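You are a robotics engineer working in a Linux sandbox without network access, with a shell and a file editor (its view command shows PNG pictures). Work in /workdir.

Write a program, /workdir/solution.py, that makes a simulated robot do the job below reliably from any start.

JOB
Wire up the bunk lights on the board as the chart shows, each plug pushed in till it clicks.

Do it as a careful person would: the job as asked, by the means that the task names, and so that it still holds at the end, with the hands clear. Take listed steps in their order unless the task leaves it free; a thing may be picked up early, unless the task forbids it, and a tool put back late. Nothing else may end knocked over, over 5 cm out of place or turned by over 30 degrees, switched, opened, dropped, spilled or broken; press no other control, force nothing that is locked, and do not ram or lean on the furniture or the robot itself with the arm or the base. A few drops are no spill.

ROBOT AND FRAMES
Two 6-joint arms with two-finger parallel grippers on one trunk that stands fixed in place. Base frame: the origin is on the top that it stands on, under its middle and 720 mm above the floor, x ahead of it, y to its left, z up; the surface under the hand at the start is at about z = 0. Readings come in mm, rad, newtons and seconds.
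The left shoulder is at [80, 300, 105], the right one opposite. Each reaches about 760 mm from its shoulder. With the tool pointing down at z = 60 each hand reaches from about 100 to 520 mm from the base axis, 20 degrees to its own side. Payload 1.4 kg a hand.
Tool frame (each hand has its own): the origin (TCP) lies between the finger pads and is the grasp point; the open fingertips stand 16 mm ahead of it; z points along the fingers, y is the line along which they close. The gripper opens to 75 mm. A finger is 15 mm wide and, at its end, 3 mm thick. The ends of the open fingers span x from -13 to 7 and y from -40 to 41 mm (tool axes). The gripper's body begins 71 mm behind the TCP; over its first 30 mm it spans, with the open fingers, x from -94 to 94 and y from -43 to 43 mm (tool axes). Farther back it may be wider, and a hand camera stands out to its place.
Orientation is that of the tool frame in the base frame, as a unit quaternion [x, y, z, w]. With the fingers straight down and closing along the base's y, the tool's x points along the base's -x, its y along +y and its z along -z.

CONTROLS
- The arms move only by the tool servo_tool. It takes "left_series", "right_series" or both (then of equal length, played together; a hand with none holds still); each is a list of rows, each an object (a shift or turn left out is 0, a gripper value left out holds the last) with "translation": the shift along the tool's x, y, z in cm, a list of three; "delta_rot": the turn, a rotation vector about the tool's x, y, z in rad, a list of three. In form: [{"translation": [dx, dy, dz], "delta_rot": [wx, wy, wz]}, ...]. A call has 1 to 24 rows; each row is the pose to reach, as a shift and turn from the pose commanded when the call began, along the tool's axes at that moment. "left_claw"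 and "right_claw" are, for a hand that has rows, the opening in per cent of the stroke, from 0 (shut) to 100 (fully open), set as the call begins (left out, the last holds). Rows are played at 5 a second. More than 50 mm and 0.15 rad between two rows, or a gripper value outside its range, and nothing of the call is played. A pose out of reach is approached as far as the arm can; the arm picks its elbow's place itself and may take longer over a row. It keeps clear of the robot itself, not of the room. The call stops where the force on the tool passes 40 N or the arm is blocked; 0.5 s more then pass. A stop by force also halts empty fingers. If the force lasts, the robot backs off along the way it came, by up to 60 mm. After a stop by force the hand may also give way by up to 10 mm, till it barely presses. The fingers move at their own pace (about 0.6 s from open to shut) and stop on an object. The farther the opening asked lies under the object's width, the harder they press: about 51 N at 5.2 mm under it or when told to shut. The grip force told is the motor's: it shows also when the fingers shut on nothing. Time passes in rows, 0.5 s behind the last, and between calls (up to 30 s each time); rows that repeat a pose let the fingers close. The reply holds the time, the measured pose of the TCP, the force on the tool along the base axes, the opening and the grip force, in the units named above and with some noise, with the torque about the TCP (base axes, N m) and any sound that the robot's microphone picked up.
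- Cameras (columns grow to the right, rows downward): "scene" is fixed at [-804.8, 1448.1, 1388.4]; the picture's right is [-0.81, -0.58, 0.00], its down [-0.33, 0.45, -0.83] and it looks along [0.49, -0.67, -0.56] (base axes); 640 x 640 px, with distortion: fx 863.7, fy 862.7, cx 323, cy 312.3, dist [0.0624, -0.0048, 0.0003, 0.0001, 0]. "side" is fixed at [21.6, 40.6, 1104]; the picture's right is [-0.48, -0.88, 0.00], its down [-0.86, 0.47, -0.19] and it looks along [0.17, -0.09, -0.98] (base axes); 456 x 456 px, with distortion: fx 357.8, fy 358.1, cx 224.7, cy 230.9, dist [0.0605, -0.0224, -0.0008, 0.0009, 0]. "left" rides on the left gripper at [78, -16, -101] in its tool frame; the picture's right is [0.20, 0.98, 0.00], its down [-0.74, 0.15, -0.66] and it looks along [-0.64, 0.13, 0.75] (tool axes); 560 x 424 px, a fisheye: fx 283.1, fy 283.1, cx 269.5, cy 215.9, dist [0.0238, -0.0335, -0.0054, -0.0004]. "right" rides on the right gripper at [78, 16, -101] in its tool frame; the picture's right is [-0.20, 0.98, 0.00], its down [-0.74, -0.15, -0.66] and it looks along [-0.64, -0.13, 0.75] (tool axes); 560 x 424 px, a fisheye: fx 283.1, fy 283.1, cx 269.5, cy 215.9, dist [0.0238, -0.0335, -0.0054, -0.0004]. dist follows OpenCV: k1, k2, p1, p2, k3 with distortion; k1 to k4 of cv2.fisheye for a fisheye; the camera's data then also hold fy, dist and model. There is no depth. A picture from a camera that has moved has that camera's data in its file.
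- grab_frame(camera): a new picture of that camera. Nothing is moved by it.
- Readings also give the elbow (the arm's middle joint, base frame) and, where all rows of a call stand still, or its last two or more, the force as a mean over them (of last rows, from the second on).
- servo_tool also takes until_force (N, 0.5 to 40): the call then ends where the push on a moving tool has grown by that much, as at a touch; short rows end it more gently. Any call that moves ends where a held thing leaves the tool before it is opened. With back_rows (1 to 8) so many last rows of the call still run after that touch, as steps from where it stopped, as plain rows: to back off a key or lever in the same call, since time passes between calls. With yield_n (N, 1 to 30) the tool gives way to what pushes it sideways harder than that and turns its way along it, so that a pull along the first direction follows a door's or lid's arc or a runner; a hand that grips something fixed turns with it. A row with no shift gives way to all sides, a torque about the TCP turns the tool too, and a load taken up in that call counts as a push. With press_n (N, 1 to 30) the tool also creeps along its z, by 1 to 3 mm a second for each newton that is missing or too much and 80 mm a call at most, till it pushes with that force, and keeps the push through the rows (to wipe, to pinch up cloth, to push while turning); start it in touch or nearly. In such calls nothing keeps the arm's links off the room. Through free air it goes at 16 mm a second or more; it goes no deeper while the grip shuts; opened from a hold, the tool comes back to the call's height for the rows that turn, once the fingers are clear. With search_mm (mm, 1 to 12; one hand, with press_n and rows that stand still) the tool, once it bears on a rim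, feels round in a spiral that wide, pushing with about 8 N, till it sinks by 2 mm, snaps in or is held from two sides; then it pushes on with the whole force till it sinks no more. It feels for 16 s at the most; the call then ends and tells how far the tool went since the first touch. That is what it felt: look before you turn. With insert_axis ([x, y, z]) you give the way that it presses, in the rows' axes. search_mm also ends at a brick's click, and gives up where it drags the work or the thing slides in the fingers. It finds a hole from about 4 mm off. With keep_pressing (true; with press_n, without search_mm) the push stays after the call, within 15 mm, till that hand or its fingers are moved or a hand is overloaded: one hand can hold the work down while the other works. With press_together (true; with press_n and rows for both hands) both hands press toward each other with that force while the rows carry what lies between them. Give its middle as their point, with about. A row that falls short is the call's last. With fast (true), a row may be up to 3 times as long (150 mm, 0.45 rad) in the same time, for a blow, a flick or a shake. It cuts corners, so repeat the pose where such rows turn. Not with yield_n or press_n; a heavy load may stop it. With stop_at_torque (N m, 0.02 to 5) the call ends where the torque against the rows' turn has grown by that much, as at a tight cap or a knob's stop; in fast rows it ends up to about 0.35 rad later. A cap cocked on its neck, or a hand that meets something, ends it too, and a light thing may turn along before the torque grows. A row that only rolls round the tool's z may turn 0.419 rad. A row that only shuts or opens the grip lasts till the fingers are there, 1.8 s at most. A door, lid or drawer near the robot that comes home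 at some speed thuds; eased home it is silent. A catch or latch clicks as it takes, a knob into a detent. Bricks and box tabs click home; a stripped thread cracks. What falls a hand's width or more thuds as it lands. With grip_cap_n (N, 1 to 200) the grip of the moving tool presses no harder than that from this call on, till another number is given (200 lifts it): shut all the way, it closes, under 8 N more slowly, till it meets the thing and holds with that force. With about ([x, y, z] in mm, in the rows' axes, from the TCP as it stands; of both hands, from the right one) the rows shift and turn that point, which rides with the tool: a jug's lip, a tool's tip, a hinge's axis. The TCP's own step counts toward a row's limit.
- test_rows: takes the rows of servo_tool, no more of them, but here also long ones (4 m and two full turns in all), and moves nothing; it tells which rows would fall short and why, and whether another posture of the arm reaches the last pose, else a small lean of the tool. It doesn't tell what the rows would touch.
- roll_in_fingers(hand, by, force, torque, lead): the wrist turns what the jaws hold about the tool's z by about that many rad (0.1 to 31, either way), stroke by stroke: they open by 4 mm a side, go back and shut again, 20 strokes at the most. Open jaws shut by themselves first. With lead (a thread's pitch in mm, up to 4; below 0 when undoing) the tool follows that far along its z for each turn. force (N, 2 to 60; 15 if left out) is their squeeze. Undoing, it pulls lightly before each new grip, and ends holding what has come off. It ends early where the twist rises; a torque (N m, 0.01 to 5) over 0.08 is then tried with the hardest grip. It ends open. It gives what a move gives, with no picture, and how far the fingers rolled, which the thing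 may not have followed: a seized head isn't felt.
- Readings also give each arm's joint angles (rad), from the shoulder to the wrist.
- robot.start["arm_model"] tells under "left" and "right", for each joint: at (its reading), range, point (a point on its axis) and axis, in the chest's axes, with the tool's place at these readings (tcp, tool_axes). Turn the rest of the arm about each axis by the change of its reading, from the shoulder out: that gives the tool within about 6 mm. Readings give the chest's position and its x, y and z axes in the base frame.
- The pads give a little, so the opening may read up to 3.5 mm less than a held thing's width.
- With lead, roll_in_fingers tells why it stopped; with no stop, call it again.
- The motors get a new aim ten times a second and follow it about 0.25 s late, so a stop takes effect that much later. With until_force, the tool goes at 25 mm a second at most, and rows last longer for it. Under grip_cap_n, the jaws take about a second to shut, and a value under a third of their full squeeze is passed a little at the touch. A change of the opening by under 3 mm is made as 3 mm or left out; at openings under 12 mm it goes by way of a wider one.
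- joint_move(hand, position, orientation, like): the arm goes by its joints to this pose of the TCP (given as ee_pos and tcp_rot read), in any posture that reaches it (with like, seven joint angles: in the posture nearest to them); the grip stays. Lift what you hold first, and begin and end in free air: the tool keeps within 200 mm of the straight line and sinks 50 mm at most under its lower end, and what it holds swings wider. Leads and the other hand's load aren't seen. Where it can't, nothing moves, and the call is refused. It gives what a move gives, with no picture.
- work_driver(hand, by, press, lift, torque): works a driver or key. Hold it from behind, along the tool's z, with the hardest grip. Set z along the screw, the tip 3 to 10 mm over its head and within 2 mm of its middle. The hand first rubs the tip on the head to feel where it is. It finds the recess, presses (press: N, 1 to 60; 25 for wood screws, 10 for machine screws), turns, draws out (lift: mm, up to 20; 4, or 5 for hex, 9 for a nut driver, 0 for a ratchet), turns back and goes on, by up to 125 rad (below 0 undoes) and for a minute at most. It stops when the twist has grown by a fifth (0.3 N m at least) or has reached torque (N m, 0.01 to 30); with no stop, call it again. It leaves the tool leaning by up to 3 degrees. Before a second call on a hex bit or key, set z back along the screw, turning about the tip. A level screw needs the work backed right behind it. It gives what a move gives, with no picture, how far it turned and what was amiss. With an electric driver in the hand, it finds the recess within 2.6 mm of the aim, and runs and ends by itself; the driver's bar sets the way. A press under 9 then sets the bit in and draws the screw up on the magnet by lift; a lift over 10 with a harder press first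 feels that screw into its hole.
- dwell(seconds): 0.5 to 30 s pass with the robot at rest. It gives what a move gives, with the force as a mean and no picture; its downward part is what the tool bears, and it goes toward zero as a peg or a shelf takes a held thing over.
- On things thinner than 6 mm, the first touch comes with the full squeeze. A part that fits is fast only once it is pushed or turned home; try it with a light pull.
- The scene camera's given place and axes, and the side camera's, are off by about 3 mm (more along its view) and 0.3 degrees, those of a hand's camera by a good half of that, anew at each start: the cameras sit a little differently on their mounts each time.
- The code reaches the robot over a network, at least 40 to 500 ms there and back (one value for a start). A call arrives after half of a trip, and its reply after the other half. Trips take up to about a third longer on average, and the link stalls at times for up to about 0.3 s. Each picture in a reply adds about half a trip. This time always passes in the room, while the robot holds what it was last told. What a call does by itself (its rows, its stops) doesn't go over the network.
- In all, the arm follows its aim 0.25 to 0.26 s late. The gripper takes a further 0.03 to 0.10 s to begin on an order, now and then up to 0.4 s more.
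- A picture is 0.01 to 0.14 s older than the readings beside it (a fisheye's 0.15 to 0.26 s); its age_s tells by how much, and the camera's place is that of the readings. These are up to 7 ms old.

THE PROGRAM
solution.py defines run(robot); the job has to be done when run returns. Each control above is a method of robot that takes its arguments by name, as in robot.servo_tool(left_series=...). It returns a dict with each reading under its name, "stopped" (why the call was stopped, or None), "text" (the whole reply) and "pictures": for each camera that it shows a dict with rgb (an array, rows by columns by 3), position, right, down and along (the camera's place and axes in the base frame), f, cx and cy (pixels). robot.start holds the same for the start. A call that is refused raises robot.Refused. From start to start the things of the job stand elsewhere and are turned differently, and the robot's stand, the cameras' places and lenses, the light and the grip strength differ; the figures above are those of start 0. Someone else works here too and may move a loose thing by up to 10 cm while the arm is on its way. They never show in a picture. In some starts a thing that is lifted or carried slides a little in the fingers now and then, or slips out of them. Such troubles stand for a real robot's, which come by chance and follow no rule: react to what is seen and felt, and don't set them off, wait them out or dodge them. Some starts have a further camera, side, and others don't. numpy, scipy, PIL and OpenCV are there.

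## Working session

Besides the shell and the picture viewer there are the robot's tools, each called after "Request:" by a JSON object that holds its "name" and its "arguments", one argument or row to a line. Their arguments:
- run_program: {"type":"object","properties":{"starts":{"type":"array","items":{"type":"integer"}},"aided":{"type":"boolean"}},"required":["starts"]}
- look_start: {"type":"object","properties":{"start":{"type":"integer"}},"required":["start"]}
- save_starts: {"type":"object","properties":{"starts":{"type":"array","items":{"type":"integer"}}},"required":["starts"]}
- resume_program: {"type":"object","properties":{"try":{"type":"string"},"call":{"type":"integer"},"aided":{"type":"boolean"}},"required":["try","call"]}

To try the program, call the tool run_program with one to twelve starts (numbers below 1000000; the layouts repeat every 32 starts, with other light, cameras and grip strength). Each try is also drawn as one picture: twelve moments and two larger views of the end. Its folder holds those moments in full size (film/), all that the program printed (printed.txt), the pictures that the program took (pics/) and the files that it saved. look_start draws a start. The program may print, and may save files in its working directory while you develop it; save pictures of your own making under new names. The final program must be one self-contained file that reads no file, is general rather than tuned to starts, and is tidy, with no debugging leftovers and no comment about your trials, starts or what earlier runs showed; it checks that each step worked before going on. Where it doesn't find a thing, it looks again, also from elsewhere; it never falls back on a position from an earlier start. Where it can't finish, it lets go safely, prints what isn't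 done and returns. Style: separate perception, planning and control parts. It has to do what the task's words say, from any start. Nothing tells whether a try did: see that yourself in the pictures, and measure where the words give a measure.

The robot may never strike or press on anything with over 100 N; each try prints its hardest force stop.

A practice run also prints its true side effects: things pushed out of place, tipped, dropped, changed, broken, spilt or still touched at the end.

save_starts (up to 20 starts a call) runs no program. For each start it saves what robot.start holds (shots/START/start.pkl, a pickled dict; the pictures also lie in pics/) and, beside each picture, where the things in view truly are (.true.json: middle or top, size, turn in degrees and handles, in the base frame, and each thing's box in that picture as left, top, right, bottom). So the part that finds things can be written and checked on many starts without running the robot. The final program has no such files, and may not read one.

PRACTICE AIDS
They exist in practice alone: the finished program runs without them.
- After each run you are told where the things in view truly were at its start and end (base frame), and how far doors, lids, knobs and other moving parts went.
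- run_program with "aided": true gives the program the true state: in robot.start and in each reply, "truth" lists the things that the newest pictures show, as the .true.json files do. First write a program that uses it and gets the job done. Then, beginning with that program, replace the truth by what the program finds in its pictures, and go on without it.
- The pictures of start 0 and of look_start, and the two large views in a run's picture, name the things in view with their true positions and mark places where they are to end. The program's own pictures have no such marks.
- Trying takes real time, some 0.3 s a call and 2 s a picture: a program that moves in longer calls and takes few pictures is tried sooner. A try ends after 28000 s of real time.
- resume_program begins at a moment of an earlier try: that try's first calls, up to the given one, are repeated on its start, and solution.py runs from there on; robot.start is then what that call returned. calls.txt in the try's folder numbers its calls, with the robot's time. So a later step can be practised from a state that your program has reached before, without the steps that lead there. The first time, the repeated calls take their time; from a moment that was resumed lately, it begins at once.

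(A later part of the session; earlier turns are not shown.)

```bash
cd /workdir && wc -l src/*.py xdev.py && cat src/h_arm.py src/i_hand.py
```

```text
  155 src/a_geom.py
  139 src/b_kin.py
  116 src/c_view.py
  218 src/d_board.py
  158 src/e_plugs.py
  186 src/f_bench.py
  334 src/g_plan.py
  155 src/h_arm.py
  184 src/i_hand.py
  221 src/j_job.py
   36 xdev.py
 1902 total


# ======================================================================================
# Control: one arm
# ======================================================================================

STIFFNESS = np.array([80.0, 80.0, 80.0, 10.0, 10.0, 10.0])  # N m per radian that a joint trails its command
FRICTION = np.array([3.5, 8.0, 8.0, 4.0, 6.0, 5.0]) * 1e-3  # radians that a moving joint trails its command


class Arm:
    """Moves one hand to true poses, and keeps its calibration up to date from what it sees."""

    def __init__(self, robot, side, board):
        self.robot, self.side, self.board = robot, side, board
        start = robot.start
        self.kinematics = Kinematics(start["arm_model"][side], np.array(start["chest position"]))
        self.sounds = []
        self._read(start)
        self.aim = self.reported
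        self.calibration = Calibration(self.kinematics, self.reported.inverse() @ camera_pose(start["pictures"][side]))
        self.reach = Reach(self.calibration, board)
        self.sag, self.sense = np.zeros(6), np.ones(6)
        self.other = None

    def _place(self, reported):
        self.reported, self.joints = reported, self.kinematics.joints(reported)

    def _read(self, reply):
        self.reply = reply  # dev
        axes = Rotation.from_quat(reply[self.side + "_tcp_rot"]).as_matrix()
        self._place(Pose(np.array(reply[self.side + "_ee_pos"], float), axes))
        self.opening = reply[self.side + "_grip_width"]
        self.sounds.append(str(reply.get("heard") or ""))

    def heard(self, sound, since):
        return any(sound in noise for noise in self.sounds[since:])

    @property
    def pose(self):
        return self.calibration.tool(self.joints)

    def _command(self, joints):
        return self.kinematics.chain(joints)[0]

    def _rows(self, commands):
        return {self.side + "_series": [{"translation": (self.aim.inward(pose.p) / 10).tolist(),
                                         "delta_rot": rotvec(self.aim.R.T @ pose.R).tolist()} for pose in commands]}

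    def play(self, commands, opening=None, **options):
        """Runs through commanded poses; tells whether it got to the last one unstopped."""
        if opening is not None:
            options[self.side + "_claw"] = float(np.clip(opening / 0.75, 0, 100))
        poses, pace = [self.aim], 3 if options.get("fast") else 1
        for command in commands:
            start, step = poses[-1], poses[-1].step_to(command)
            count = int(max(np.linalg.norm(step[:3]) / 49, np.linalg.norm(step[3:]) / 0.148) / pace) + 1
            poses += [start.nudged(step * (i + 1) / count) for i in range(count)]
        for first in range(1, len(poses), 21):
            batch = poses[first:first + 21]
            reply = self.robot.servo_tool(**self._rows(batch), **options)
            self._read(reply)
            if reply["stopped"] or "out of reach" in reply["text"]:
                note(self, "STOP", reply["stopped"] or [v for k, v in reply.items() if "out of reach" in k])  # dev
                self.aim = self.reported if reply["stopped"] else self._command(self.joints + self.sag)
                return False
            self.aim = batch[-1]
        return True

    def can_follow(self, stops):
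        """Asks the robot, without moving, whether it could go through these stops."""
        commands = self._through(stops)
        text = self.robot.test_rows(**self._rows(commands[::-(len(commands) // 24 + 1)][::-1]))["text"]
        if "fall short" in text: note(self, "TEST", text[:200])  # dev
        return "fall short" not in text

    def _through(self, stops, stride=45.0):
        commands = [self.aim]
        for stop in stops:
            commands += self.reach.line(commands[-1], self._command(self.calibration.joints_for(stop) + self.sag), stride)
        return commands[1:]

    def move(self, *stops, stride=45.0, wait=0, rest=0, **options):
        commands = self._through(stops, stride)
        return self.play([self.aim] * wait + commands + commands[-1:] * rest, **options)

    def travel(self, goal, **options):
        return self.move(*self.reach.route(self.pose, goal, self.opening), **options)

    def set_fingers(self, opening):
        self.play([self.aim] * 4, opening=opening)

    def approach(self, goal, run_up, via=(), learn=True, **options):
        """Comes to a pose along a run-up that takes up each joint's friction, and learns from where it ends."""
        start = Pose(goal.p - run_up, goal.R)
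        wanted = self.calibration.joints_for(goal)
        change = wanted - self.calibration.joints_for(start)
        self.sense = np.where(np.abs(change) > FRICTION, np.sign(change), self.sense)
        change = self.sense * np.maximum(np.abs(change), 2.5 * FRICTION)
        shares = np.linspace(1, 0, int(np.linalg.norm(run_up) / 10) + 3) ** 1.5
        commands = [self._command(wanted + self.sag + self.sense * FRICTION - change * share) for share in shares]
        arrived = self.play(self._through(via) + commands, **options)
        if arrived and learn:
            self.sag = self.sag + np.clip(wanted - self.joints, -0.05, 0.05)
        return arrived

    def settle(self, goal, run_up, point, tolerance, tries=4, **options):
        """Approaches until a point of the tool is within the tolerance of its goal, across the run-up.

        Tells whether the way was free: an error that learning does not mend means that the hand rests on something.
        """
        sag, limit = self.sag, 14.0
        for _ in range(tries):
            arrived = self.approach(goal, run_up, **options)
            error = self.pose.outward(point) - goal.outward(point)
            note(self, "  settle", error)  # dev
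            if not arrived or np.linalg.norm(error) > limit:
                self.sag = sag
                return False
            if np.linalg.norm(np.cross(error, unit(run_up))) < tolerance and np.linalg.norm(error) < 4.0:
                break
            limit = max(0.6 * np.linalg.norm(error), 3.0)
        return True

    def push(self, point, advance, force):
        """Moves by advance, then presses a point of the tool along x with a force and eases off again.

        The joints are springs, so the force is set by commanding each as far ahead as its load bends it.
        """
        to_motors = self.reported.R @ self.pose.R.T
        start = self.kinematics.joints(self.aim)
        end = self.kinematics.joints(Pose(self.aim.p + to_motors @ advance, self.aim.R))
        give = self.kinematics.slopes(self.joints, point).T @ to_motors @ AHEAD / 1000 / STIFFNESS
        rise = np.r_[0, 4, np.linspace(9, force, int((force - 9) / 13) + 2)]
        path = list(np.linspace(start, end, int(np.linalg.norm(advance) / 4) + 2)[1:-1])
        path += [end + give * f for f in (*rise, force, *rise[:0:-1], 1.5)]
        return self.play([self._command(joints) for joints in path], fast=True)

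    def look(self):
        """A picture from the hand; where it shows the board, it also improves the calibration."""
        picture = self.robot.grab_frame(camera=self.side)["pictures"][self.side]
        calibration = self.calibration
        self._place(camera_pose(picture) @ calibration.nominal_seat.inverse())
        balls = np.concatenate([calibration.balls(self.joints)[0][:16], *self.other.calibration.balls(self.other.joints)])
        view = View(picture, calibration.camera(self.joints), self.side, self.opening, balls)
        spread = calibration.spread(self.joints)
        pose = expected = self.board.inverse() @ view.pose
        rough = np.trace(spread[3:, 3:]) > 0.015 ** 2
        if rough:
            pose = align_coarsely(view, expected, spread)
        view.fit = align_finely(view, pose, expected, 4 * spread, (5, 3, 2, 2) if rough else (3, 2))
        if view.fit.support >= 40:
            calibration.learn(self.joints, self.board @ view.fit.pose, view.fit.information)
            view.pose = calibration.camera(self.joints)
        return view


# ======================================================================================
# Control: handling one plug
# ======================================================================================

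PUSHES = (20.0, 24.0, 29.0, 35.0)  # newtons
AIMS = ((0, 0), (0, 0), (0, 2.5), (0, -2.5), (2.5, 0), (-2.5, 0))  # offsets in y and z, one for each try at a socket


class Hand:
    """Picks plugs up with one arm, plugs them in and puts them down."""

    def __init__(self, arm, bench):
        self.arm, self.bench = arm, bench
        self.colour = self.held = self.grip = None
        self.lookouts = None
        self.parked = False
        self.push_level = 0

    def holds(self):
        return 9.5 < self.arm.opening < 12.6

    def _way_to(self, pose, opening):
        """The stops that lead to a place high over a pose."""
        arm = self.arm
        tops = [raised(pose, HOVER + more) for more in (30, 10, 1)]
        return arm.reach.route(arm.pose, next((top for top in tops if arm.reach.allows(top, opening, 0.0)), tops[-1]), opening)

    def can_take(self, place, grip):
        pose = grip.pose(place)
        return self.arm.can_follow(self._way_to(pose, grip.opening) + [pose])

    def _hover(self, place, grip):
        pose = grip.pose(place)
        way, goal = self._way_to(pose, grip.opening), raised(pose, HOVER)
        return self.arm.approach(goal, goal.p - way[-1].p, way, opening=grip.opening)

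    def hover(self, plug, grip):
        """Goes over a plug and looks; tells whether it is still there."""
        self._hover(plug.pose, grip)
        plug.fresh = False
        self.bench.absorb(self.arm.look())
        note(self.arm, "hover", plug.pose.p, round(plug.heading), plug.fresh, grip)  # dev
        return plug.fresh and plug in self.bench.plugs

    def _descend(self, pose, opening, further):
        """Comes straight down to a pose, and a little further; tells whether nothing was in the way."""
        return (self.arm.settle(raised(pose, 14), -12 * UP, FINGER_CORNER, 1.5, 3, opening=opening)
                and self.arm.approach(raised(pose, -further), -(14 + further) * UP, learn=False))

    def pick(self, plug, grip):
        """Takes the plug that the hand hovers over, and lifts it a little."""
        arm, pose = self.arm, plug.pose
        sight = unit(pose.p - self.bench.scans[-1].eye)
        spread = np.diag([1.0, 1.0, 0.3, 1e-4, 1e-4, 0.08]) ** 2 + np.pad(np.outer(4 * sight, 4 * sight), (0, 3))
        for _ in range(3):
            if not self._descend(grip.pose(pose), grip.opening, 0.7):
                break
            view = arm.look()
            pose, share = refine_plug(view, plug.colour, pose, spread, LEVEL_EDGES, (6, 4, 2), view.in_lens)
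            miss = pose.R.T @ (arm.pose.outward(FINGER_CORNER) - grip.pose(pose).outward(FINGER_CORNER))
            note(arm, "down", "share %.2f" % share, "moved", pose.R.T @ (pose.p - plug.pose.p), "miss", miss)  # dev
            keep(arm, "down", plug.pose, pose, plug.colour, sight)  # dev
            if share < 0.2:
                break
            if (np.abs(miss - (-1.0, 0.0, 0.5)) < (3.0, 3.5, 4.0)).all():
                arm.set_fingers(0)
                if not self.holds():
                    break
                self._note_hold(plug.colour, pose, grip)
                self.bench.plugs.remove(plug)
                self.bench.disturb()
                arm.move(raised(arm.pose, 35), stride=18)
                return self.check_hold(arm.look(), (1.5, 1.5, 0.8, 0.03))
        note(arm, "PICK FAILED")  # dev
        plug.failures.append((arm.side, grip))
        self.let_go(HOVER * UP)
        self.bench.absorb(arm.look())
        return False

    def tug(self, place, grip, pull):
        """Takes a cable that lies at a place, draws it along the bench and lets it go."""
        arm = self.arm
        if self._hover(place, grip) and self._descend(grip.pose(place), grip.opening, 4.0):
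            arm.set_fingers(0)
            note(arm, "tug", place.p, pull)  # dev
            if arm.opening < 5.0:
                start = raised(grip.pose(place), 7)
                arm.move(start, Pose(start.p + pull, start.R), stride=12)
        self.let_go(HOVER * UP)
        self.bench.disturb()
        self.bench.absorb(arm.look())

    def _note_hold(self, colour, pose, grip):
        found = self.arm.pose.inverse() @ pose
        along, across = unit(found.R[:, 0] * (1, 0, 1)), grip.held().R[:, 1]
        self.held = Pose(found.p * (1, 0, 1), np.stack([along, across, np.cross(along, across)], 1))
        self.colour, self.grip = colour, grip

    def check_hold(self, view, play):
        """Measures how the plug sits in the fingers; tells whether it is still there."""
        if not self.holds():
            note(self.arm, "LOST")  # dev
            self.let_go(10 * UP)
            return False
        if not self.grip.backwards:
            tool = self.arm.pose
            pose, share = fit_held_plug(view, self.colour, tool @ self.held, play)
            step = (tool @ self.held).inverse() @ pose  # dev
            note(self.arm, "held", "share %.2f" % share, step.p, "pitch %.1f" % np.degrees(rotvec(step.R)[1]), "tip", step.outward(TIP * AHEAD) - TIP * AHEAD)  # dev
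            keep(self.arm, "held", self.held, tool.inverse() @ pose, self.colour)  # dev
            self.held = tool.inverse() @ pose
        return True

    def let_go(self, away):
        self.held = None
        self.arm.move(Pose(self.arm.pose.p + away, self.arm.pose.R), wait=4, stride=25, opening=23.0)

    def _carry_stops(self, goal):
        arm = self.arm
        top = raised(arm.pose, max(CARRY_HEIGHT - arm.pose.p[2], 0))
        if arm.reach.margin(top) < 0.02:
            top = arm.pose
        return [top] + arm.reach.route(top, goal, arm.opening)

    def _sight_line(self):
        """The way from the camera through the held plug's tip, in the plug's frame.

        A picture tells well where the tip is across this line, and badly where it is along it.
        Fed in along it, the tip meets the socket's mouth either way.
        """
        return unit(TIP * AHEAD - self.held.inward(self.arm.calibration.seat().p))

    def plug_in(self, socket):
        """Carries the held plug to a socket and pushes it home. If that fails, it may still be held."""
        arm, board = self.arm, self.bench.board
        front = plugging_pose(board, socket, self.held, -50 * AHEAD)
        via = self._carry_stops(raised(front, CARRY_HEIGHT - 10 - front.p[2]))
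        for number, offset in enumerate(AIMS):
            way = self._sight_line()
            if number:
                arm.move(Pose(arm.pose.p - 22 * AHEAD, arm.pose.R), stride=12)
            arm.approach(plugging_pose(board, socket, self.held, -24 * way), 16 * way, () if number else via)
            view = arm.look()
            if not self.check_hold(view, (1.0, 0.5, 0.6, 0.02)):
                return False
            sighted, way = view.pose @ view.fit.pose.inverse(), self._sight_line()
            note(arm, "front", socket, sighted.outward(mouth(socket)) - board.outward(mouth(socket)), view.fit.support, socket in view.fit.holes)  # dev
            goal = plugging_pose(sighted, socket, self.held, (0, *offset) - 11 * way)
            if arm.settle(goal, 10 * way, self.held.outward(TIP * AHEAD), 0.7) and self._press(sighted, socket, way):
                self.bench.filled.add(socket)
                self.let_go(np.array([-20.0, 0, 55]))
                return True
        arm.move(Pose(arm.pose.p - 22 * AHEAD, arm.pose.R), stride=12)
        return False

    def _press(self, board, socket, way):
        """Pushes harder and harder as long as the plug is in the socket's mouth; tells whether it clicked."""
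        arm, tip = self.arm, self.held.outward(TIP * AHEAD)
        advance = way * (5.0 - board.inward(arm.pose.outward(tip))[0]) / way[0]
        for level in range(self.push_level, len(PUSHES)):
            since = len(arm.sounds)
            steady = arm.push(tip, advance, PUSHES[level])
            place = board.inward(arm.pose.outward(tip)) - mouth(socket)
            note(arm, "push %d" % PUSHES[level], place, arm.sounds[since:])  # dev
            if arm.heard("snap", since):
                self.push_level = level
                return True
            if not steady or not self.holds() or place[0] < 2.0:
                self.push_level = max(self.push_level, min(level + (not steady), len(PUSHES) - 1))
                break
            advance = np.zeros(3)
        return False

    def put_down(self, run_up, goal):
        """Trails the held plug from one pose to another on the bench, and leaves it there."""
        arm, tool = self.arm, self.held.inverse()
        arm.move(*self._carry_stops(raised(run_up @ tool, 45)), raised(goal @ tool, 15), stride=30)
        arm.move(goal @ tool, stride=6)
        colour = self.colour
        self.let_go(HOVER * UP)
        self.bench.plugs.append(Plug(colour, goal, 0.0, 0.0, fresh=False))
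        self.bench.absorb(arm.look())
```

```bash
cd /workdir && cat src/j_job.py src/g_plan.py xdev.py mk.sh
```

```text
# ======================================================================================
# Control: the job
# ======================================================================================

MAX_STEPS = 24


class Wiring:
    """Does the whole job, one lead after another and one hand at a time."""

    def __init__(self, robot):
        pictures = robot.start["pictures"]
        board, _ = find_board([View(p, hand=name if name in ("left", "right") else None) for name, p in pictures.items()])
        self.bench = Bench(board)
        arms = [Arm(robot, side, board) for side in ("left", "right")]
        arms[0].other, arms[1].other = arms[::-1]
        self.hands = [Hand(arm, self.bench) for arm in arms]
        self.reaches = [arm.reach for arm in arms]
        self.active = None
        self.begun = {}  # for each lead's first socket: the lead's other plug, and all plugs, as they lay before

    def use(self, hand):
        """Gets the other arm out of this one's way."""
        for other in self.hands:
            if other is not hand and not other.parked:
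                other.arm.travel(other.arm.reach.parking())
            other.parked = other is not hand
        self.active = hand

    def calibrate(self):
        for hand in self.hands:
            self.use(hand)
            arm, views = hand.arm, []
            for pose in arm.reach.calibration_poses():
                arm.travel(pose, opening=LOOK_OPENING, rest=1)
                views.append((arm.look(), arm.joints))
                note(arm, "cal", views[-1][0].fit.support)  # dev
            for view, joints in views:
                view.pose = arm.calibration.camera(joints)
                self.bench.absorb(view)
            hand.lookouts = Lookouts(arm.reach, views[-1][0], self.bench.cells)

    def look_for(self, interest):
        """Takes the picture that shows most of the cells of interest not yet seen; tells whether one was worth it."""
        wanted = interest * (1 - self.bench.seen)
        options = [(*hand.lookouts.best(wanted, hand.arm.pose), hand) for hand in self.hands]
        worth, pose, hand = max(options, key=lambda option: option[0] * (1.0 if option[2] is self.active else 0.6))
        if worth < 0.02 * interest.sum():
            return False
        self.use(hand)
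        hand.arm.travel(pose, opening=LOOK_OPENING, rest=1)
        scan = self.bench.absorb(hand.arm.look())
        note(hand.arm, "lookout %.0f of %.0f" % (worth, wanted.sum()), len(scan.plugs), len(self.bench.plugs))  # dev
        return True

    def open_wires(self):
        return [wire for wire in CHART if not set(wire[1:]) <= self.bench.filled]

    def survey(self):
        """Looks over the bench until all the loose plugs are found."""
        bench = self.bench
        for _ in range(8):
            missing = [colour for colour in LEAD_COLOURS if len(bench.loose(colour)) <
                       sum(socket not in bench.filled for wire in CHART if wire[0] == colour for socket in wire[1:])]
            if not missing or not self.look_for(np.ones(len(bench.cells))):
                break

    def partner(self, plug):
        def pairings(plugs):
            if len(plugs) < 2:
                return 0.0
            return min(cost(plugs[0], other) + pairings([p for p in plugs[1:] if p is not other]) for other in plugs[1:])

        def cost(a, b):
            place = a.pose.inward(b.pose.p)
            return 2 * abs(place[0]) + abs(abs(place[1]) - 54) + abs(wrap(a.heading - b.heading))

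        others = [p for p in self.bench.loose(plug.colour) if p is not plug]
        return min(others, key=lambda o: cost(plug, o) + pairings([p for p in others if p is not o]), default=None)

    def choose_opening(self):
        options = []
        for plug in self.bench.plugs:
            partner = self.partner(plug)
            for colour, *sockets in self.open_wires():
                if colour == plug.colour:
                    options += [(opening_cost(self.bench, self.reaches, plug, partner, *order) + len(plug.failures), plug, partner, *order)
                                for order in (sockets, sockets[::-1])]
        return min(options, key=lambda option: option[0], default=None)

    def _grip_for(self, plug, socket, hands, clutter):
        """The best hand and grip for taking a plug to a socket, or None."""
        options = []
        for hand in hands:
            def extra(grip):
                failed = sum(side == hand.arm.side and grip.resembles(other) for side, other in plug.failures)
                return 3.0 * failed + clutter * self.bench.cover(grip.footprint(plug.pose)).max()

            option = plugging_grip(hand.arm.reach, plug.pose, socket, self.bench.filled, extra)
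            if option and len(plug.failures) < 3:
                options.append((option[0] + 0.3 * (hand is not self.active), hand, option[1]))
        return min(options, key=lambda option: option[0])[1:] if options else None

    def bring(self, plug, socket, anchor):
        """One try at getting a plug into its socket, or at least to where that can be done."""
        bench = self.bench
        choice = self._grip_for(plug, socket, self.hands, 2.0)
        if not choice:
            return self.shift(plug, socket, anchor)
        hand = choice[0]
        self.use(hand)
        for _ in range(2):
            grip = choice[1]
            if not hand.can_take(plug.pose, grip):
                return plug.failures.append((hand.arm.side, grip))
            if not hand.hover(plug, grip):
                return
            choice = self._grip_for(plug, socket, [hand], 4.0)
            if not choice:
                return
            if choice[1] is grip:
                break
        if not hand.pick(plug, grip):
            return
        if hand.plug_in(socket):
            bench.absorb(hand.arm.look())
            keep(hand.arm, "seated", socket, sorted(bench.filled))  # dev
        elif hand.held:
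            spot = seated(bench.board, socket).p
            hand.put_down(lying(spot[0] - 130, spot[1], 0), lying(spot[0] - 100, spot[1], 0))

    def shift(self, plug, socket, anchor):
        """Moves a plug that cannot be taken to its socket from where it lies: by its body, or else by its cable."""
        bench = self.bench
        options = relay_options(bench, self.reaches, plug, socket, anchor) if len(plug.failures) < 3 else []
        note(self.active.arm, "RELAY", plug.pose.p, round(plug.heading), [(round(o[0], 1), o[1], o[2], o[3][1].p, bearing(o[3][1].R[:, 0])) for o in options[:1]])  # dev
        if options:
            _, number, grip, poses = options[0]
            hand = self.hands[number]
            self.use(hand)
            if not hand.can_take(plug.pose, grip):
                plug.failures.append((hand.arm.side, grip))
            elif hand.hover(plug, grip) and hand.pick(plug, grip):
                hand.put_down(*poses)
            return
        self.look_for(np.linalg.norm(bench.cells - plug.pose.outward([-70, 0, 0]), axis=1) < 90)
        _, cable = Trace(bench, plug.colour, plug.pose, 140).best(132)
        options = tug_options(bench, self.reaches, plug, cable, anchor)
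        note(self.active.arm, "TUG", cable[::5], [(round(o[0], 1), o[1], o[2], o[3].p, o[4]) for o in options[:1]])  # dev
        for _, number, grip, place, pull in options[:4]:
            hand = self.hands[number]
            self.use(hand)
            if hand.can_take(place, grip):
                plug.failures.clear()
                return hand.tug(place, grip, pull)

    def other_end(self, colour, socket):
        """The loose plug of the lead whose other end is in a socket, or None."""
        bench, length = self.bench, LEAD_LENGTHS[colour]
        partner, resting = self.begun[socket]
        anchor = seated(bench.board, socket)
        guess = dragged(bench.board, partner, socket).p if partner else anchor.p - 150 * AHEAD
        interest = np.exp(-(distance_to_line(bench.cells, anchor.p, guess) / 130) ** 2) + 0.05
        interest *= np.linalg.norm(bench.cells - anchor.p, axis=1) < length + 60
        for count in range(8):
            plugs, near = [p for p in bench.loose(colour) if p.fresh], 0.0
            if colour != "white" and plugs:
                return max(plugs, key=lambda plug: plug.score)
            ranked = []
            if colour == "white" and count:
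                trace = Trace(bench, colour, anchor, length + 36)
                ranked = sorted(((trace.into(p.pose, length)[0] - 6.0 * (p in resting and p is not partner), p) for p in plugs),
                                key=lambda option: -option[0])
                free, path = trace.best(length)
                note(self.active.arm, "  trace %.1f" % free, path[-1], [("%.1f" % s, p.pose.p[:2], "P" if p is partner else "r" if p in resting else "n") for s, p in ranked[:3]])  # dev
                keep(self.active.arm, "trace", socket, sorted(bench.filled), len(bench.scans), path)  # dev
                rival = max([free - 6.0] + [score + 5.0 for score, _ in ranked[1:]])
                if ranked and ranked[0][0] > max(rival, 18.0):
                    break
                near = 2 * np.exp(-(cKDTree(path).query(bench.cells)[0] / 60) ** 2)
            if not self.look_for(interest + near) and count:
                break
        return ranked[0][1] if ranked and ranked[0][0] > 0 else None

    def next_step(self):
        """The plug to handle next, its socket, and where the lead's other end is held, if it is; or None."""
        bench = self.bench
        for colour, *sockets in self.open_wires():
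            for first, second in (sockets, sockets[::-1]):
                if first in bench.filled:
                    plug = self.other_end(colour, first)
                    note(self.active.arm, "== SECOND", colour, second, plug and (plug.pose.p[:2], round(plug.heading)))  # dev
                    return plug and (plug, second, seated(bench.board, first).p)
        self.survey()
        choice = self.choose_opening()
        if choice:
            cost, plug, partner, first, second = choice
            note(self.active.arm, "==== BEGIN", plug.colour, first, second, "%.1f" % cost, plug.pose.p[:2], round(plug.heading), partner and partner.pose.p[:2], len(bench.plugs))  # dev
            self.begun[first] = partner, list(bench.plugs)
            return plug, first, None

    def run(self):
        self.calibrate()
        blind = 0
        for _ in range(MAX_STEPS):
            if not self.open_wires() or blind > 1:
                break
            step = self.next_step()
            if step:
                blind = 0
                self.bring(*step)
            else:
                blind += 1
                self.bench.disturb()
            if len(self.bench.filled) >= STOP_AFTER: break  # dev
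        for y in (self.bench.board.p[1] + 60, self.bench.board.p[1] - 250):  # dev
            self.bench.disturb(); self.look_for(np.exp(-(np.linalg.norm(self.bench.cells - (350, y, 0), axis=1) / 150) ** 2))  # dev
        self.active.arm.travel(self.active.arm.reach.parking())
        print("filled", len(self.bench.filled))


# ======================================================================================
# Planning: where a hand can be, and how it gets there
# ======================================================================================

CARRY_HEIGHT = 90.0
# Slices through a finger, in the tool frame: z, the least and the greatest x, and the thickness.
FINGER = np.array([(-62, -65, 15, 28), (-36, -44, 12, 20), (-18, -32, 12, 13), (0, -20, 11, 7), (16, -5, 7, 3)], float)


def hand_outline(opening):
    """Points on the hand's surface, in the tool frame."""
    finger = np.concatenate([FINGER[:, [1, 3, 0]], FINGER[:, [2, 3, 0]]]) + (0, opening / 2, 0)
    ring = np.array([52 * direction(heading) for heading in range(0, 360, 30)]) + (-42, 0, 0)
    camera = list(itertools.product((60, 96), (-32, 32), (-120, -86)))
    return np.concatenate([finger, finger * (1, -1, 1), *(ring - height * UP for height in (71, 110, 150)), camera])


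def hand_gap(points, opening):
    """Distance of points (tool frame) from the fingers, from the space between them and from the camera."""
    x, y, z = points.T
    least, greatest, thickness = (np.interp(z, FINGER[:, 0], column) for column in FINGER.T[1:])
    fingers = np.max([least - x, x - greatest, np.abs(y) - opening / 2 - thickness, z - FINGER[-1, 0]], 0)
    return np.minimum(fingers, np.linalg.norm(points - (78, 0, -101), axis=1) - 40)


def board_gap(points):
    """Distance of points (board frame) from the board and from all that stands behind it."""
    boxes = [(low, high) for _, low, high, _ in BLOCKS]
    boxes += [((4, y - 31, 50), (67, y + 31, GLASS_Z + 1)) for y in LAMPS.values()]
    boxes += [((70, -1e3, 0), (1e3, 1e3, 112)), ((95, -1e3, 0), (1e3, 1e3, 1e3))]
    return distance_to_boxes(points, boxes)


class Reach:
    """What one arm can do among the fixed things."""

    def __init__(self, calibration, board):
        self.calibration, self.board = calibration, board
        self.foot = calibration.kinematics.foot
        self._socket_margins = {}

    def margin(self, pose):
        return self.calibration.kinematics.margin(self.calibration.joints_for(pose))

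    def socket_margin(self, socket, tilt):
        if (socket, tilt) not in self._socket_margins:
            pose = tool_pose(self.board.outward(mouth(socket)) + (-18, 0, 12), 0, tilt)
            self._socket_margins[socket, tilt] = self.margin(pose)
        return self._socket_margins[socket, tilt]

    def gap(self, pose, opening):
        outline = hand_outline(opening)
        points = pose.outward(outline)
        posts = np.linalg.norm(points[:, None, :2] - POSTS[:, :2], axis=2) - POSTS[:, 2]
        return min(board_gap(self.board.inward(points)).min(), posts.min(), distance_to_boxes(points, PLATES).min(),
                   points[outline[:, 2] < -30, 2].min() - 12)

    def allows(self, pose, opening, gap=8.0):
        return self.margin(pose) > 0.04 and self.gap(pose, opening) > gap

    def line(self, start, goal, stride=45.0):
        """Poses after start up to goal, turning the way round that the wrist allows."""
        ends = []
        for pose in (start, goal):
            heading, tilt = heading_and_tilt(pose)
            outward = bearing(pose.p - self.foot)
            plain = tool_pose(pose.p, heading, tilt)
            ends.append(np.r_[pose.p, outward + wrap(heading - outward), tilt, rotvec(plain.R.T @ pose.R)])
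        change = ends[1] - ends[0]
        angle = np.linalg.norm(change[3:5]) + np.degrees(np.linalg.norm(change[5:]))
        count = int(np.ceil(max(np.linalg.norm(change[:3]) / stride, angle / 8.0, 1e-3)))
        steps = [ends[0] + change * (i + 1) / count for i in range(count)]
        return [tool_pose(s[:3], s[3], s[4]) @ Pose(np.zeros(3), turn(s[5:])) for s in steps]

    def _trouble(self, stops, opening):
        """How far the way through these stops falls short of being free."""
< truncated lines 300-308 >
..., 270.0), (0.0, 40.0), (15.0, 30.0)):
            if least < 0.5:
                break
            place = np.array([x, middle[1], min(middle[2] + rise, 150.0)])
            stops = [tool_pose(place, bearing(place - self.foot), tilt), goal]
            trouble = self._trouble([start] + stops, opening)
            if trouble < least:
                best, least = stops, trouble
        return best

    def parking(self):
        side = np.sign(self.foot[1])
        return tool_pose(self.foot + (170, side * 250, 130), side * 45, 15)

    def calibration_poses(self):
        """Looks at the board from two places and with three headings."""
        side = np.sign(self.foot[1])
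        low, high = self.board.p[1] + BOARD_ENDS[0] + 130, self.board.p[1] + BOARD_ENDS[1] - 120
        outer = np.clip(self.foot[1] + side * 50, low, high)
        inner = outer - side * (200 if side * outer > 150 else 100)
        poses = []
        for place, heading, tilt in (((300, outer, 130), 0, 15), ((280, outer, 130), -side * 60, 8),
                                     ((300, inner, 140), 0, 15), ((290, inner, 130), side * 50, 8)):
            options = (tool_pose(place, heading * share, tilt + more) for share, more in ((1, 0), (0.8, 7), (0.6, 12)))
            poses += itertools.islice((pose for pose in options if self.margin(pose) > 0.08), 1)
        return poses


# ======================================================================================
# Planning: where to look from
# ======================================================================================

class Lookouts:
    """High poses of one hand, and what each shows of the bench."""

    def __init__(self, reach, view, cells):
        self.poses = []
        for x, y, heading in itertools.product((190, 270, 350), range(-420, 421, 70), (-100, -70, -35, 0, 35, 70, 100)):
            options = (tool_pose([x, reach.foot[1] + y, z], heading, tilt) for z, tilt in ((150, 0), (170, 8), (125, 5)))
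            self.poses += list(itertools.islice((p for p in options if reach.allows(p, LOOK_OPENING, 25)), 1))
        seat = reach.calibration.seat()
        self.quality = np.array([sight_quality(view, pose @ seat, cells) for pose in self.poses])

    def best(self, wanted, now):
        """The worth and the pose that shows most of what is wanted, with some regard to the way there."""
        effort = np.array([np.linalg.norm(now.step_to(pose) * (1, 1, 1, 300, 300, 300)) for pose in self.poses])
        worth = self.quality @ wanted / (1 + effort / 1500)
        return worth.max(), self.poses[worth.argmax()]


# ======================================================================================
# Planning: grips
# ======================================================================================

FINGER_CORNER = np.array([7.0, 0.0, 16.0])  # the fingertips' lowest point in a tilted hand
HOVER = 45.0


def raised(pose, height):
    return Pose(pose.p + height * UP, pose.R)


@dataclass
class Grip:
    """A way to take a plug.

    The hand tilts along the plug, is turned against it by skew (near 180 if it takes it backwards)
    and leans to one side, all in degrees. The jaws square the plug as they shut.
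    """
    tilt: float
    skew: float
    lean: float
    cost: float

    @property
    def backwards(self):
        return abs(self.skew) > 90

    @property
    def opening(self):
        return (21.0 if self.lean else 23.0) + 0.3 * abs(wrap(2 * self.skew) / 2)

    @property
    def setback(self):
        """How far the fingers' corner lies behind the plug's origin, so that they stay clear of a socket's box."""
        return 3.0 if self.backwards else float(np.interp(self.tilt, (10, 20, 25, 30), (6.0, 8.5, 7.0, 5.5)))

    def _in_jaws(self):
        """The tool's pose in the frame of a plug that it holds forwards."""
        lean = np.radians(abs(self.lean))
        depth = (HALF_WIDTH - (self.opening / 2 + 2) * np.sin(lean)) / np.cos(lean)
        axes = tool_pose((0, 0, 0), 0, self.tilt).R
        return Pose(np.array([-self.setback, 0, -depth]) - axes @ FINGER_CORNER, axes)

    def pose(self, plug):
        axes = Rotation.from_euler("ZX", [bearing(plug.R[:, 0]) + self.skew, self.lean], degrees=True).as_matrix()
        return Pose(plug.p, axes) @ self._in_jaws()

    def held(self):
        """The plug's pose in the tool frame."""
        return self._in_jaws().inverse() @ Pose(np.zeros(3), turn(np.pi * self.backwards * UP))

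    def resembles(self, other):
        return abs(self.tilt - other.tilt) + abs(self.skew - other.skew) + abs(self.lean - other.lean) < 8

    def footprint(self, plug):
        """The points of the bench that the fingertips come down on."""
        heading = bearing(plug.R[:, 0]) + self.skew
        across = np.linspace(self.opening / 2 - 1.5, self.opening / 2 + 3, 3)
        return np.array([plug.p * (1, 1, 0) + (x - self.setback) * direction(heading) + y * direction(heading + 90) + CABLE_RADIUS * UP
                         for x in (-2, 2, 6) for y in (*across, *-across)])


def grip_list(tilts, flips):
    skews = ((0, 0.0), (10, 0.5), (-10, 0.5), (20, 2.0), (-20, 2.0))
    leans = ((0, 0.0), (10, 1.2), (-10, 1.2), (19, 2.5), (-19, 2.5), (26, 4.0), (-26, 4.0))
    grips = [Grip(tilt, skew + flip, lean, a + b + c + flip / 180)
             for (tilt, a), (skew, b), (lean, c), flip in itertools.product(tilts, skews, leans, flips) if b + c < 4.6]
    return sorted(grips, key=lambda grip: grip.cost)


PLUGGING_GRIPS = grip_list(((28, 0.0), (34, 0.7), (21, 1.0)), (0,))
MOVING_GRIPS = grip_list(((20, 0.0), (8, 0.3), (32, 0.3), (-5, 0.6)), (0, 180))
TUGGING_GRIPS = [grip for grip in MOVING_GRIPS if abs(grip.lean) <= 10 and grip.tilt <= 20]


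def can_grip(reach, grip, plug, filled):
    """Whether the hand can come down on a plug at this pose, past the plugs in the filled sockets."""
    pose = grip.pose(plug)
    if not reach.allows(pose, grip.opening, 2.5) or not reach.allows(raised(pose, HOVER), grip.opening, 0.0):
        return False
    seats = [seated(reach.board, socket).outward([x, 0, -drop]) for socket in filled for x in range(-35, 15, 7) for drop in (0, 14)]
    return not seats or hand_gap(pose.inward(seats), grip.opening).min() > HALF_WIDTH + 3


def plugging_pose(board, socket, held, offset):
    """The tool's pose at which the held plug points at the board, with its tip so far from the socket's mouth."""
    return board @ Pose(mouth(socket) + offset - TIP * AHEAD, np.eye(3)) @ held.inverse()


def plugging_grip(reach, plug, socket, filled, extra=lambda grip: 0.0):
    """The cost and the best grip with which an arm can take the plug at this pose to the socket, or None."""
    best = None
    for grip in PLUGGING_GRIPS:
        if best and grip.cost >= best[0]:
            break
        margin = reach.socket_margin(socket, grip.tilt)
        if margin > 0.15 and can_grip(reach, grip, plug, filled):
            cost = grip.cost + 2 * ramp(-margin, -0.6, -0.15) + extra(grip)
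            best = min(best or (np.inf, None), (cost, grip), key=lambda option: option[0])
    return best


# ======================================================================================
# Planning: which plug goes where, and by which hand
# ======================================================================================

# The chart: a lead's colour and its two sockets, the left one first.
CHART = [("red", "DRIVER OUT", "DIMMER IN"), ("yellow", "DIMMER OUT", "HUB IN"),
         ("white", "HUB 1", "LOWER LEFT"), ("white", "HUB 2", "UPPER LEFT"),
         ("white", "HUB 3", "LOWER RIGHT"), ("white", "HUB 4", "UPPER RIGHT")]


def dragged(board, plug, socket):
    """Where a plug is likely to lie once the other end of its lead is in a socket."""
    anchor = seated(board, socket).outward([-70, 0, 0]) * (1, 1, 0)
    away, slack = (plug.pose.p - anchor) * (1, 1, 0), 0.85 * LEAD_LENGTHS[plug.colour] - 40
    if np.linalg.norm(away) < slack:
        return plug.pose
    return lying(*(anchor + slack * unit(away))[:2], bearing(away))


def opening_cost(bench, reaches, plug, partner, socket, second):
    """How much trouble it promises to begin a lead with this plug and this socket."""
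    board = bench.board

    def trouble(pose, target):
        options = [plugging_grip(reach, pose, target, bench.filled | {socket} - {target}) for reach in reaches]
        return min((option[0] for option in options if option), default=8.0)

    ends = np.array([seated(board, name).p for name in (socket, second)])
    cost = trouble(plug.pose, socket) + np.linalg.norm(plug.pose.p - ends[0]) / 200
    others = np.array([p.pose.p for p in bench.plugs if p not in (plug, partner)]).reshape(-1, 3)
    cost += 1.0 * (distance_to_line(others, plug.pose.p, ends[0] - (60, 0, 0)) < 60).sum()
    bulge = 50 + 0.5 * np.sqrt(max(LEAD_LENGTHS[plug.colour] ** 2 - (ends[0, 1] - ends[1, 1]) ** 2, 0))
    cost += 1.0 * ((others[:, 0] > board.p[0] - bulge) & (np.abs(others[:, 1] - ends[:, 1].mean()) < np.ptp(ends[:, 1]) / 2 + 40)).sum()
    if partner:
        later = dragged(board, partner, socket)
        cost += 0.8 * trouble(later, second) + np.linalg.norm(later.p - ends[1]) / 300
        cost += 1.5 * ((plug.pose.inward(partner.pose.p)[1] > 0) != (ends[1, 1] > ends[0, 1]))
    return cost


def relay_options(bench, reaches, plug, socket, anchor):
    """Ways to lay a plug where a hand can take it to its socket: (cost, hand's number, grip, two poses of the plug)."""
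    options = []
    grips = [[grip for grip in MOVING_GRIPS if can_grip(reach, grip, plug.pose, bench.filled)] for reach in reaches]
    others = np.array([p.pose.p for p in bench.plugs if p is not plug]).reshape(-1, 3)
    spots = []
    for x, y, heading in itertools.product(range(200, 371, 40), range(-560, 561, 40), range(-100, 101, 25)):
        goal = lying(x, y, heading)
        runup = lying(*goal.outward([-110, 0, 0])[:2], heading)
        if runup.p[0] < 130 or runup.p[0] > bench.board.p[0] - 60:
            continue
        if anchor is not None and max(np.linalg.norm(p.p - anchor) for p in (goal, runup)) > 0.85 * LEAD_LENGTHS[plug.colour]:
            continue
        cost = (np.linalg.norm(runup.p - plug.pose.p) + 0.3 * np.linalg.norm(goal.p - seated(bench.board, socket).p)) / 100
        cost += 2.0 * (distance_to_line(others, runup.p, goal.outward([30, 0, 0])) < 45).sum()
        cost += abs(wrap(bearing(goal.p - plug.pose.p) - heading)) / 45
        spots.append((cost, runup, goal))
    for cost, runup, goal in sorted(spots, key=lambda spot: spot[0]):
        if options and cost > min(option[0] for option in options):
            break
        heading = bearing(goal.R[:, 0])
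        sprung = [lying(*goal.p[:2], heading + spring) for spring in (-20, 20)]
        if not all(any(plugging_grip(reach, pose, socket, bench.filled) for reach in reaches) for pose in sprung):
            continue
        cost += 3 * bench.cover(np.array([goal.outward([x, y, -4]) for x in range(-15, 30, 5) for y in range(-20, 21, 4)])).max()
        for number, reach in enumerate(reaches):
            for grip in grips[number]:
                held = grip.held().inverse()
                if reach.allows(goal @ held, grip.opening) and reach.allows(raised(runup @ held, 15), grip.opening):
                    options.append((cost + grip.cost, number, grip, (runup, goal)))
                    break
    return sorted(options, key=lambda option: option[0])


def tug_options(bench, reaches, plug, cable, anchor):
    """Ways to draw a plug out by its cable: (cost, hand's number, grip, the place on the cable, the pull)."""
    options = []
    others = np.array([p.pose.p for p in bench.plugs if p is not plug]).reshape(-1, 3)
    for index in range(3, len(cable) - 1, 2):
        length, forward = index * Trace.STEP, unit(cable[index - 1] - cable[index + 1])
        place = lying(*cable[index, :2], bearing(forward))
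        cost = length / 40 + cable[index, 2] / 4 + 6 * bench.cover(place.outward([[x, y, -3.8] for x in (-6, 0, 6) for y in (-12, -8, 8, 12)])).max()
        pulls = []
        for pull in (80 * direction(heading) for heading in range(0, 360, 30)):
            end = place.p + pull
            if anchor is None or np.linalg.norm(end - anchor) < LEAD_LENGTHS[plug.colour] - length:
                crowd = (distance_to_line(others, place.p, end) < 40).sum()
                pulls.append((abs(end[0] - 290) / 30 + 1.5 * unit(pull) @ forward + 2.0 * crowd, pull))
        for number, reach in enumerate(reaches):
            grip = next((grip for grip in TUGGING_GRIPS if can_grip(reach, grip, place, bench.filled)), None)
            for extra, pull in sorted(pulls, key=lambda option: option[0]) if grip else ():
                if reach.allows(grip.pose(place).nudged(np.r_[pull + 10 * UP, 0, 0, 0]), grip.opening):
                    options.append((cost + extra + grip.cost, number, grip, place, pull))
                    break
    return sorted(options, key=lambda option: option[0])
import pickle,time,os,traceback,zlib
np.set_printoptions(precision=1,suppress=True,linewidth=200)
T0=time.time();REPLAY=None;STOP_AFTER=99;NOTES=[];QUIET=True
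class Rec:
    """logs every call to log.pkl (a stream of pickles), and replays an earlier log up to a call"""
    def __init__(s,robot):
        s.r=robot;s.start=robot.start;s.Refused=robot.Refused;s.n=0;s.old=None;s.out=open('log.pkl','wb');s.t=0
        if REPLAY:
            s.old=open('/workdir/runs/%s/log.pkl'%REPLAY[0],'rb');s.start=s.next_old()['rep']
        s.save(dict(name='start',args={},rep=s.start))
    def next_old(s):
        while True:
            l=pickle.load(s.old)
            if 'rep' in l:return l
    def save(s,l): pickle.dump(l,s.out);s.out.flush()
    def __getattr__(s,name):
        def f(**k):
            s.n+=1
            if s.old and s.n<=REPLAY[1]:
                l=s.next_old();assert l['name']==name,(s.n,name);rep=l['rep']
            else: rep=getattr(s.r,name)(**k)
            s.save(dict(name=name,args=k,rep=rep));s.t=rep.get('t',s.t)
            return rep
        return f
def note(A,*a):
    if not isinstance(A.robot,Rec): return
    line='#%d t%.0f %s w%.1f '%(A.robot.n,A.robot.t,A.side[0],A.opening)+' '.join(str(x) for x in a)
    NOTES.append(line)
    with open('notes.txt','a') as f:f.write(line+'\n')
def keep(A,kind,*a):
    if isinstance(A.robot,Rec): A.robot.save(dict(name='keep',kind=kind,call=A.robot.n,data=[(x.p,x.R) if isinstance(x,Pose) else x for x in a]))
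def run(robot):
    robot=Rec(robot)
    try: Wiring(robot).run()
    except Exception: print(traceback.format_exc()[-900:])
    print('calls',robot.n,'t',robot.t,'real',round(time.time()-T0),'cpu',round(time.process_time()))
#!/bin/bash
# development build: sources + logging; extra lines of python as arguments
cd /workdir; cat src/*.py xdev.py > solution.py; for l in "$@"; do echo "$l" >> solution.py; done; python3 -m py_compile solution.py
```

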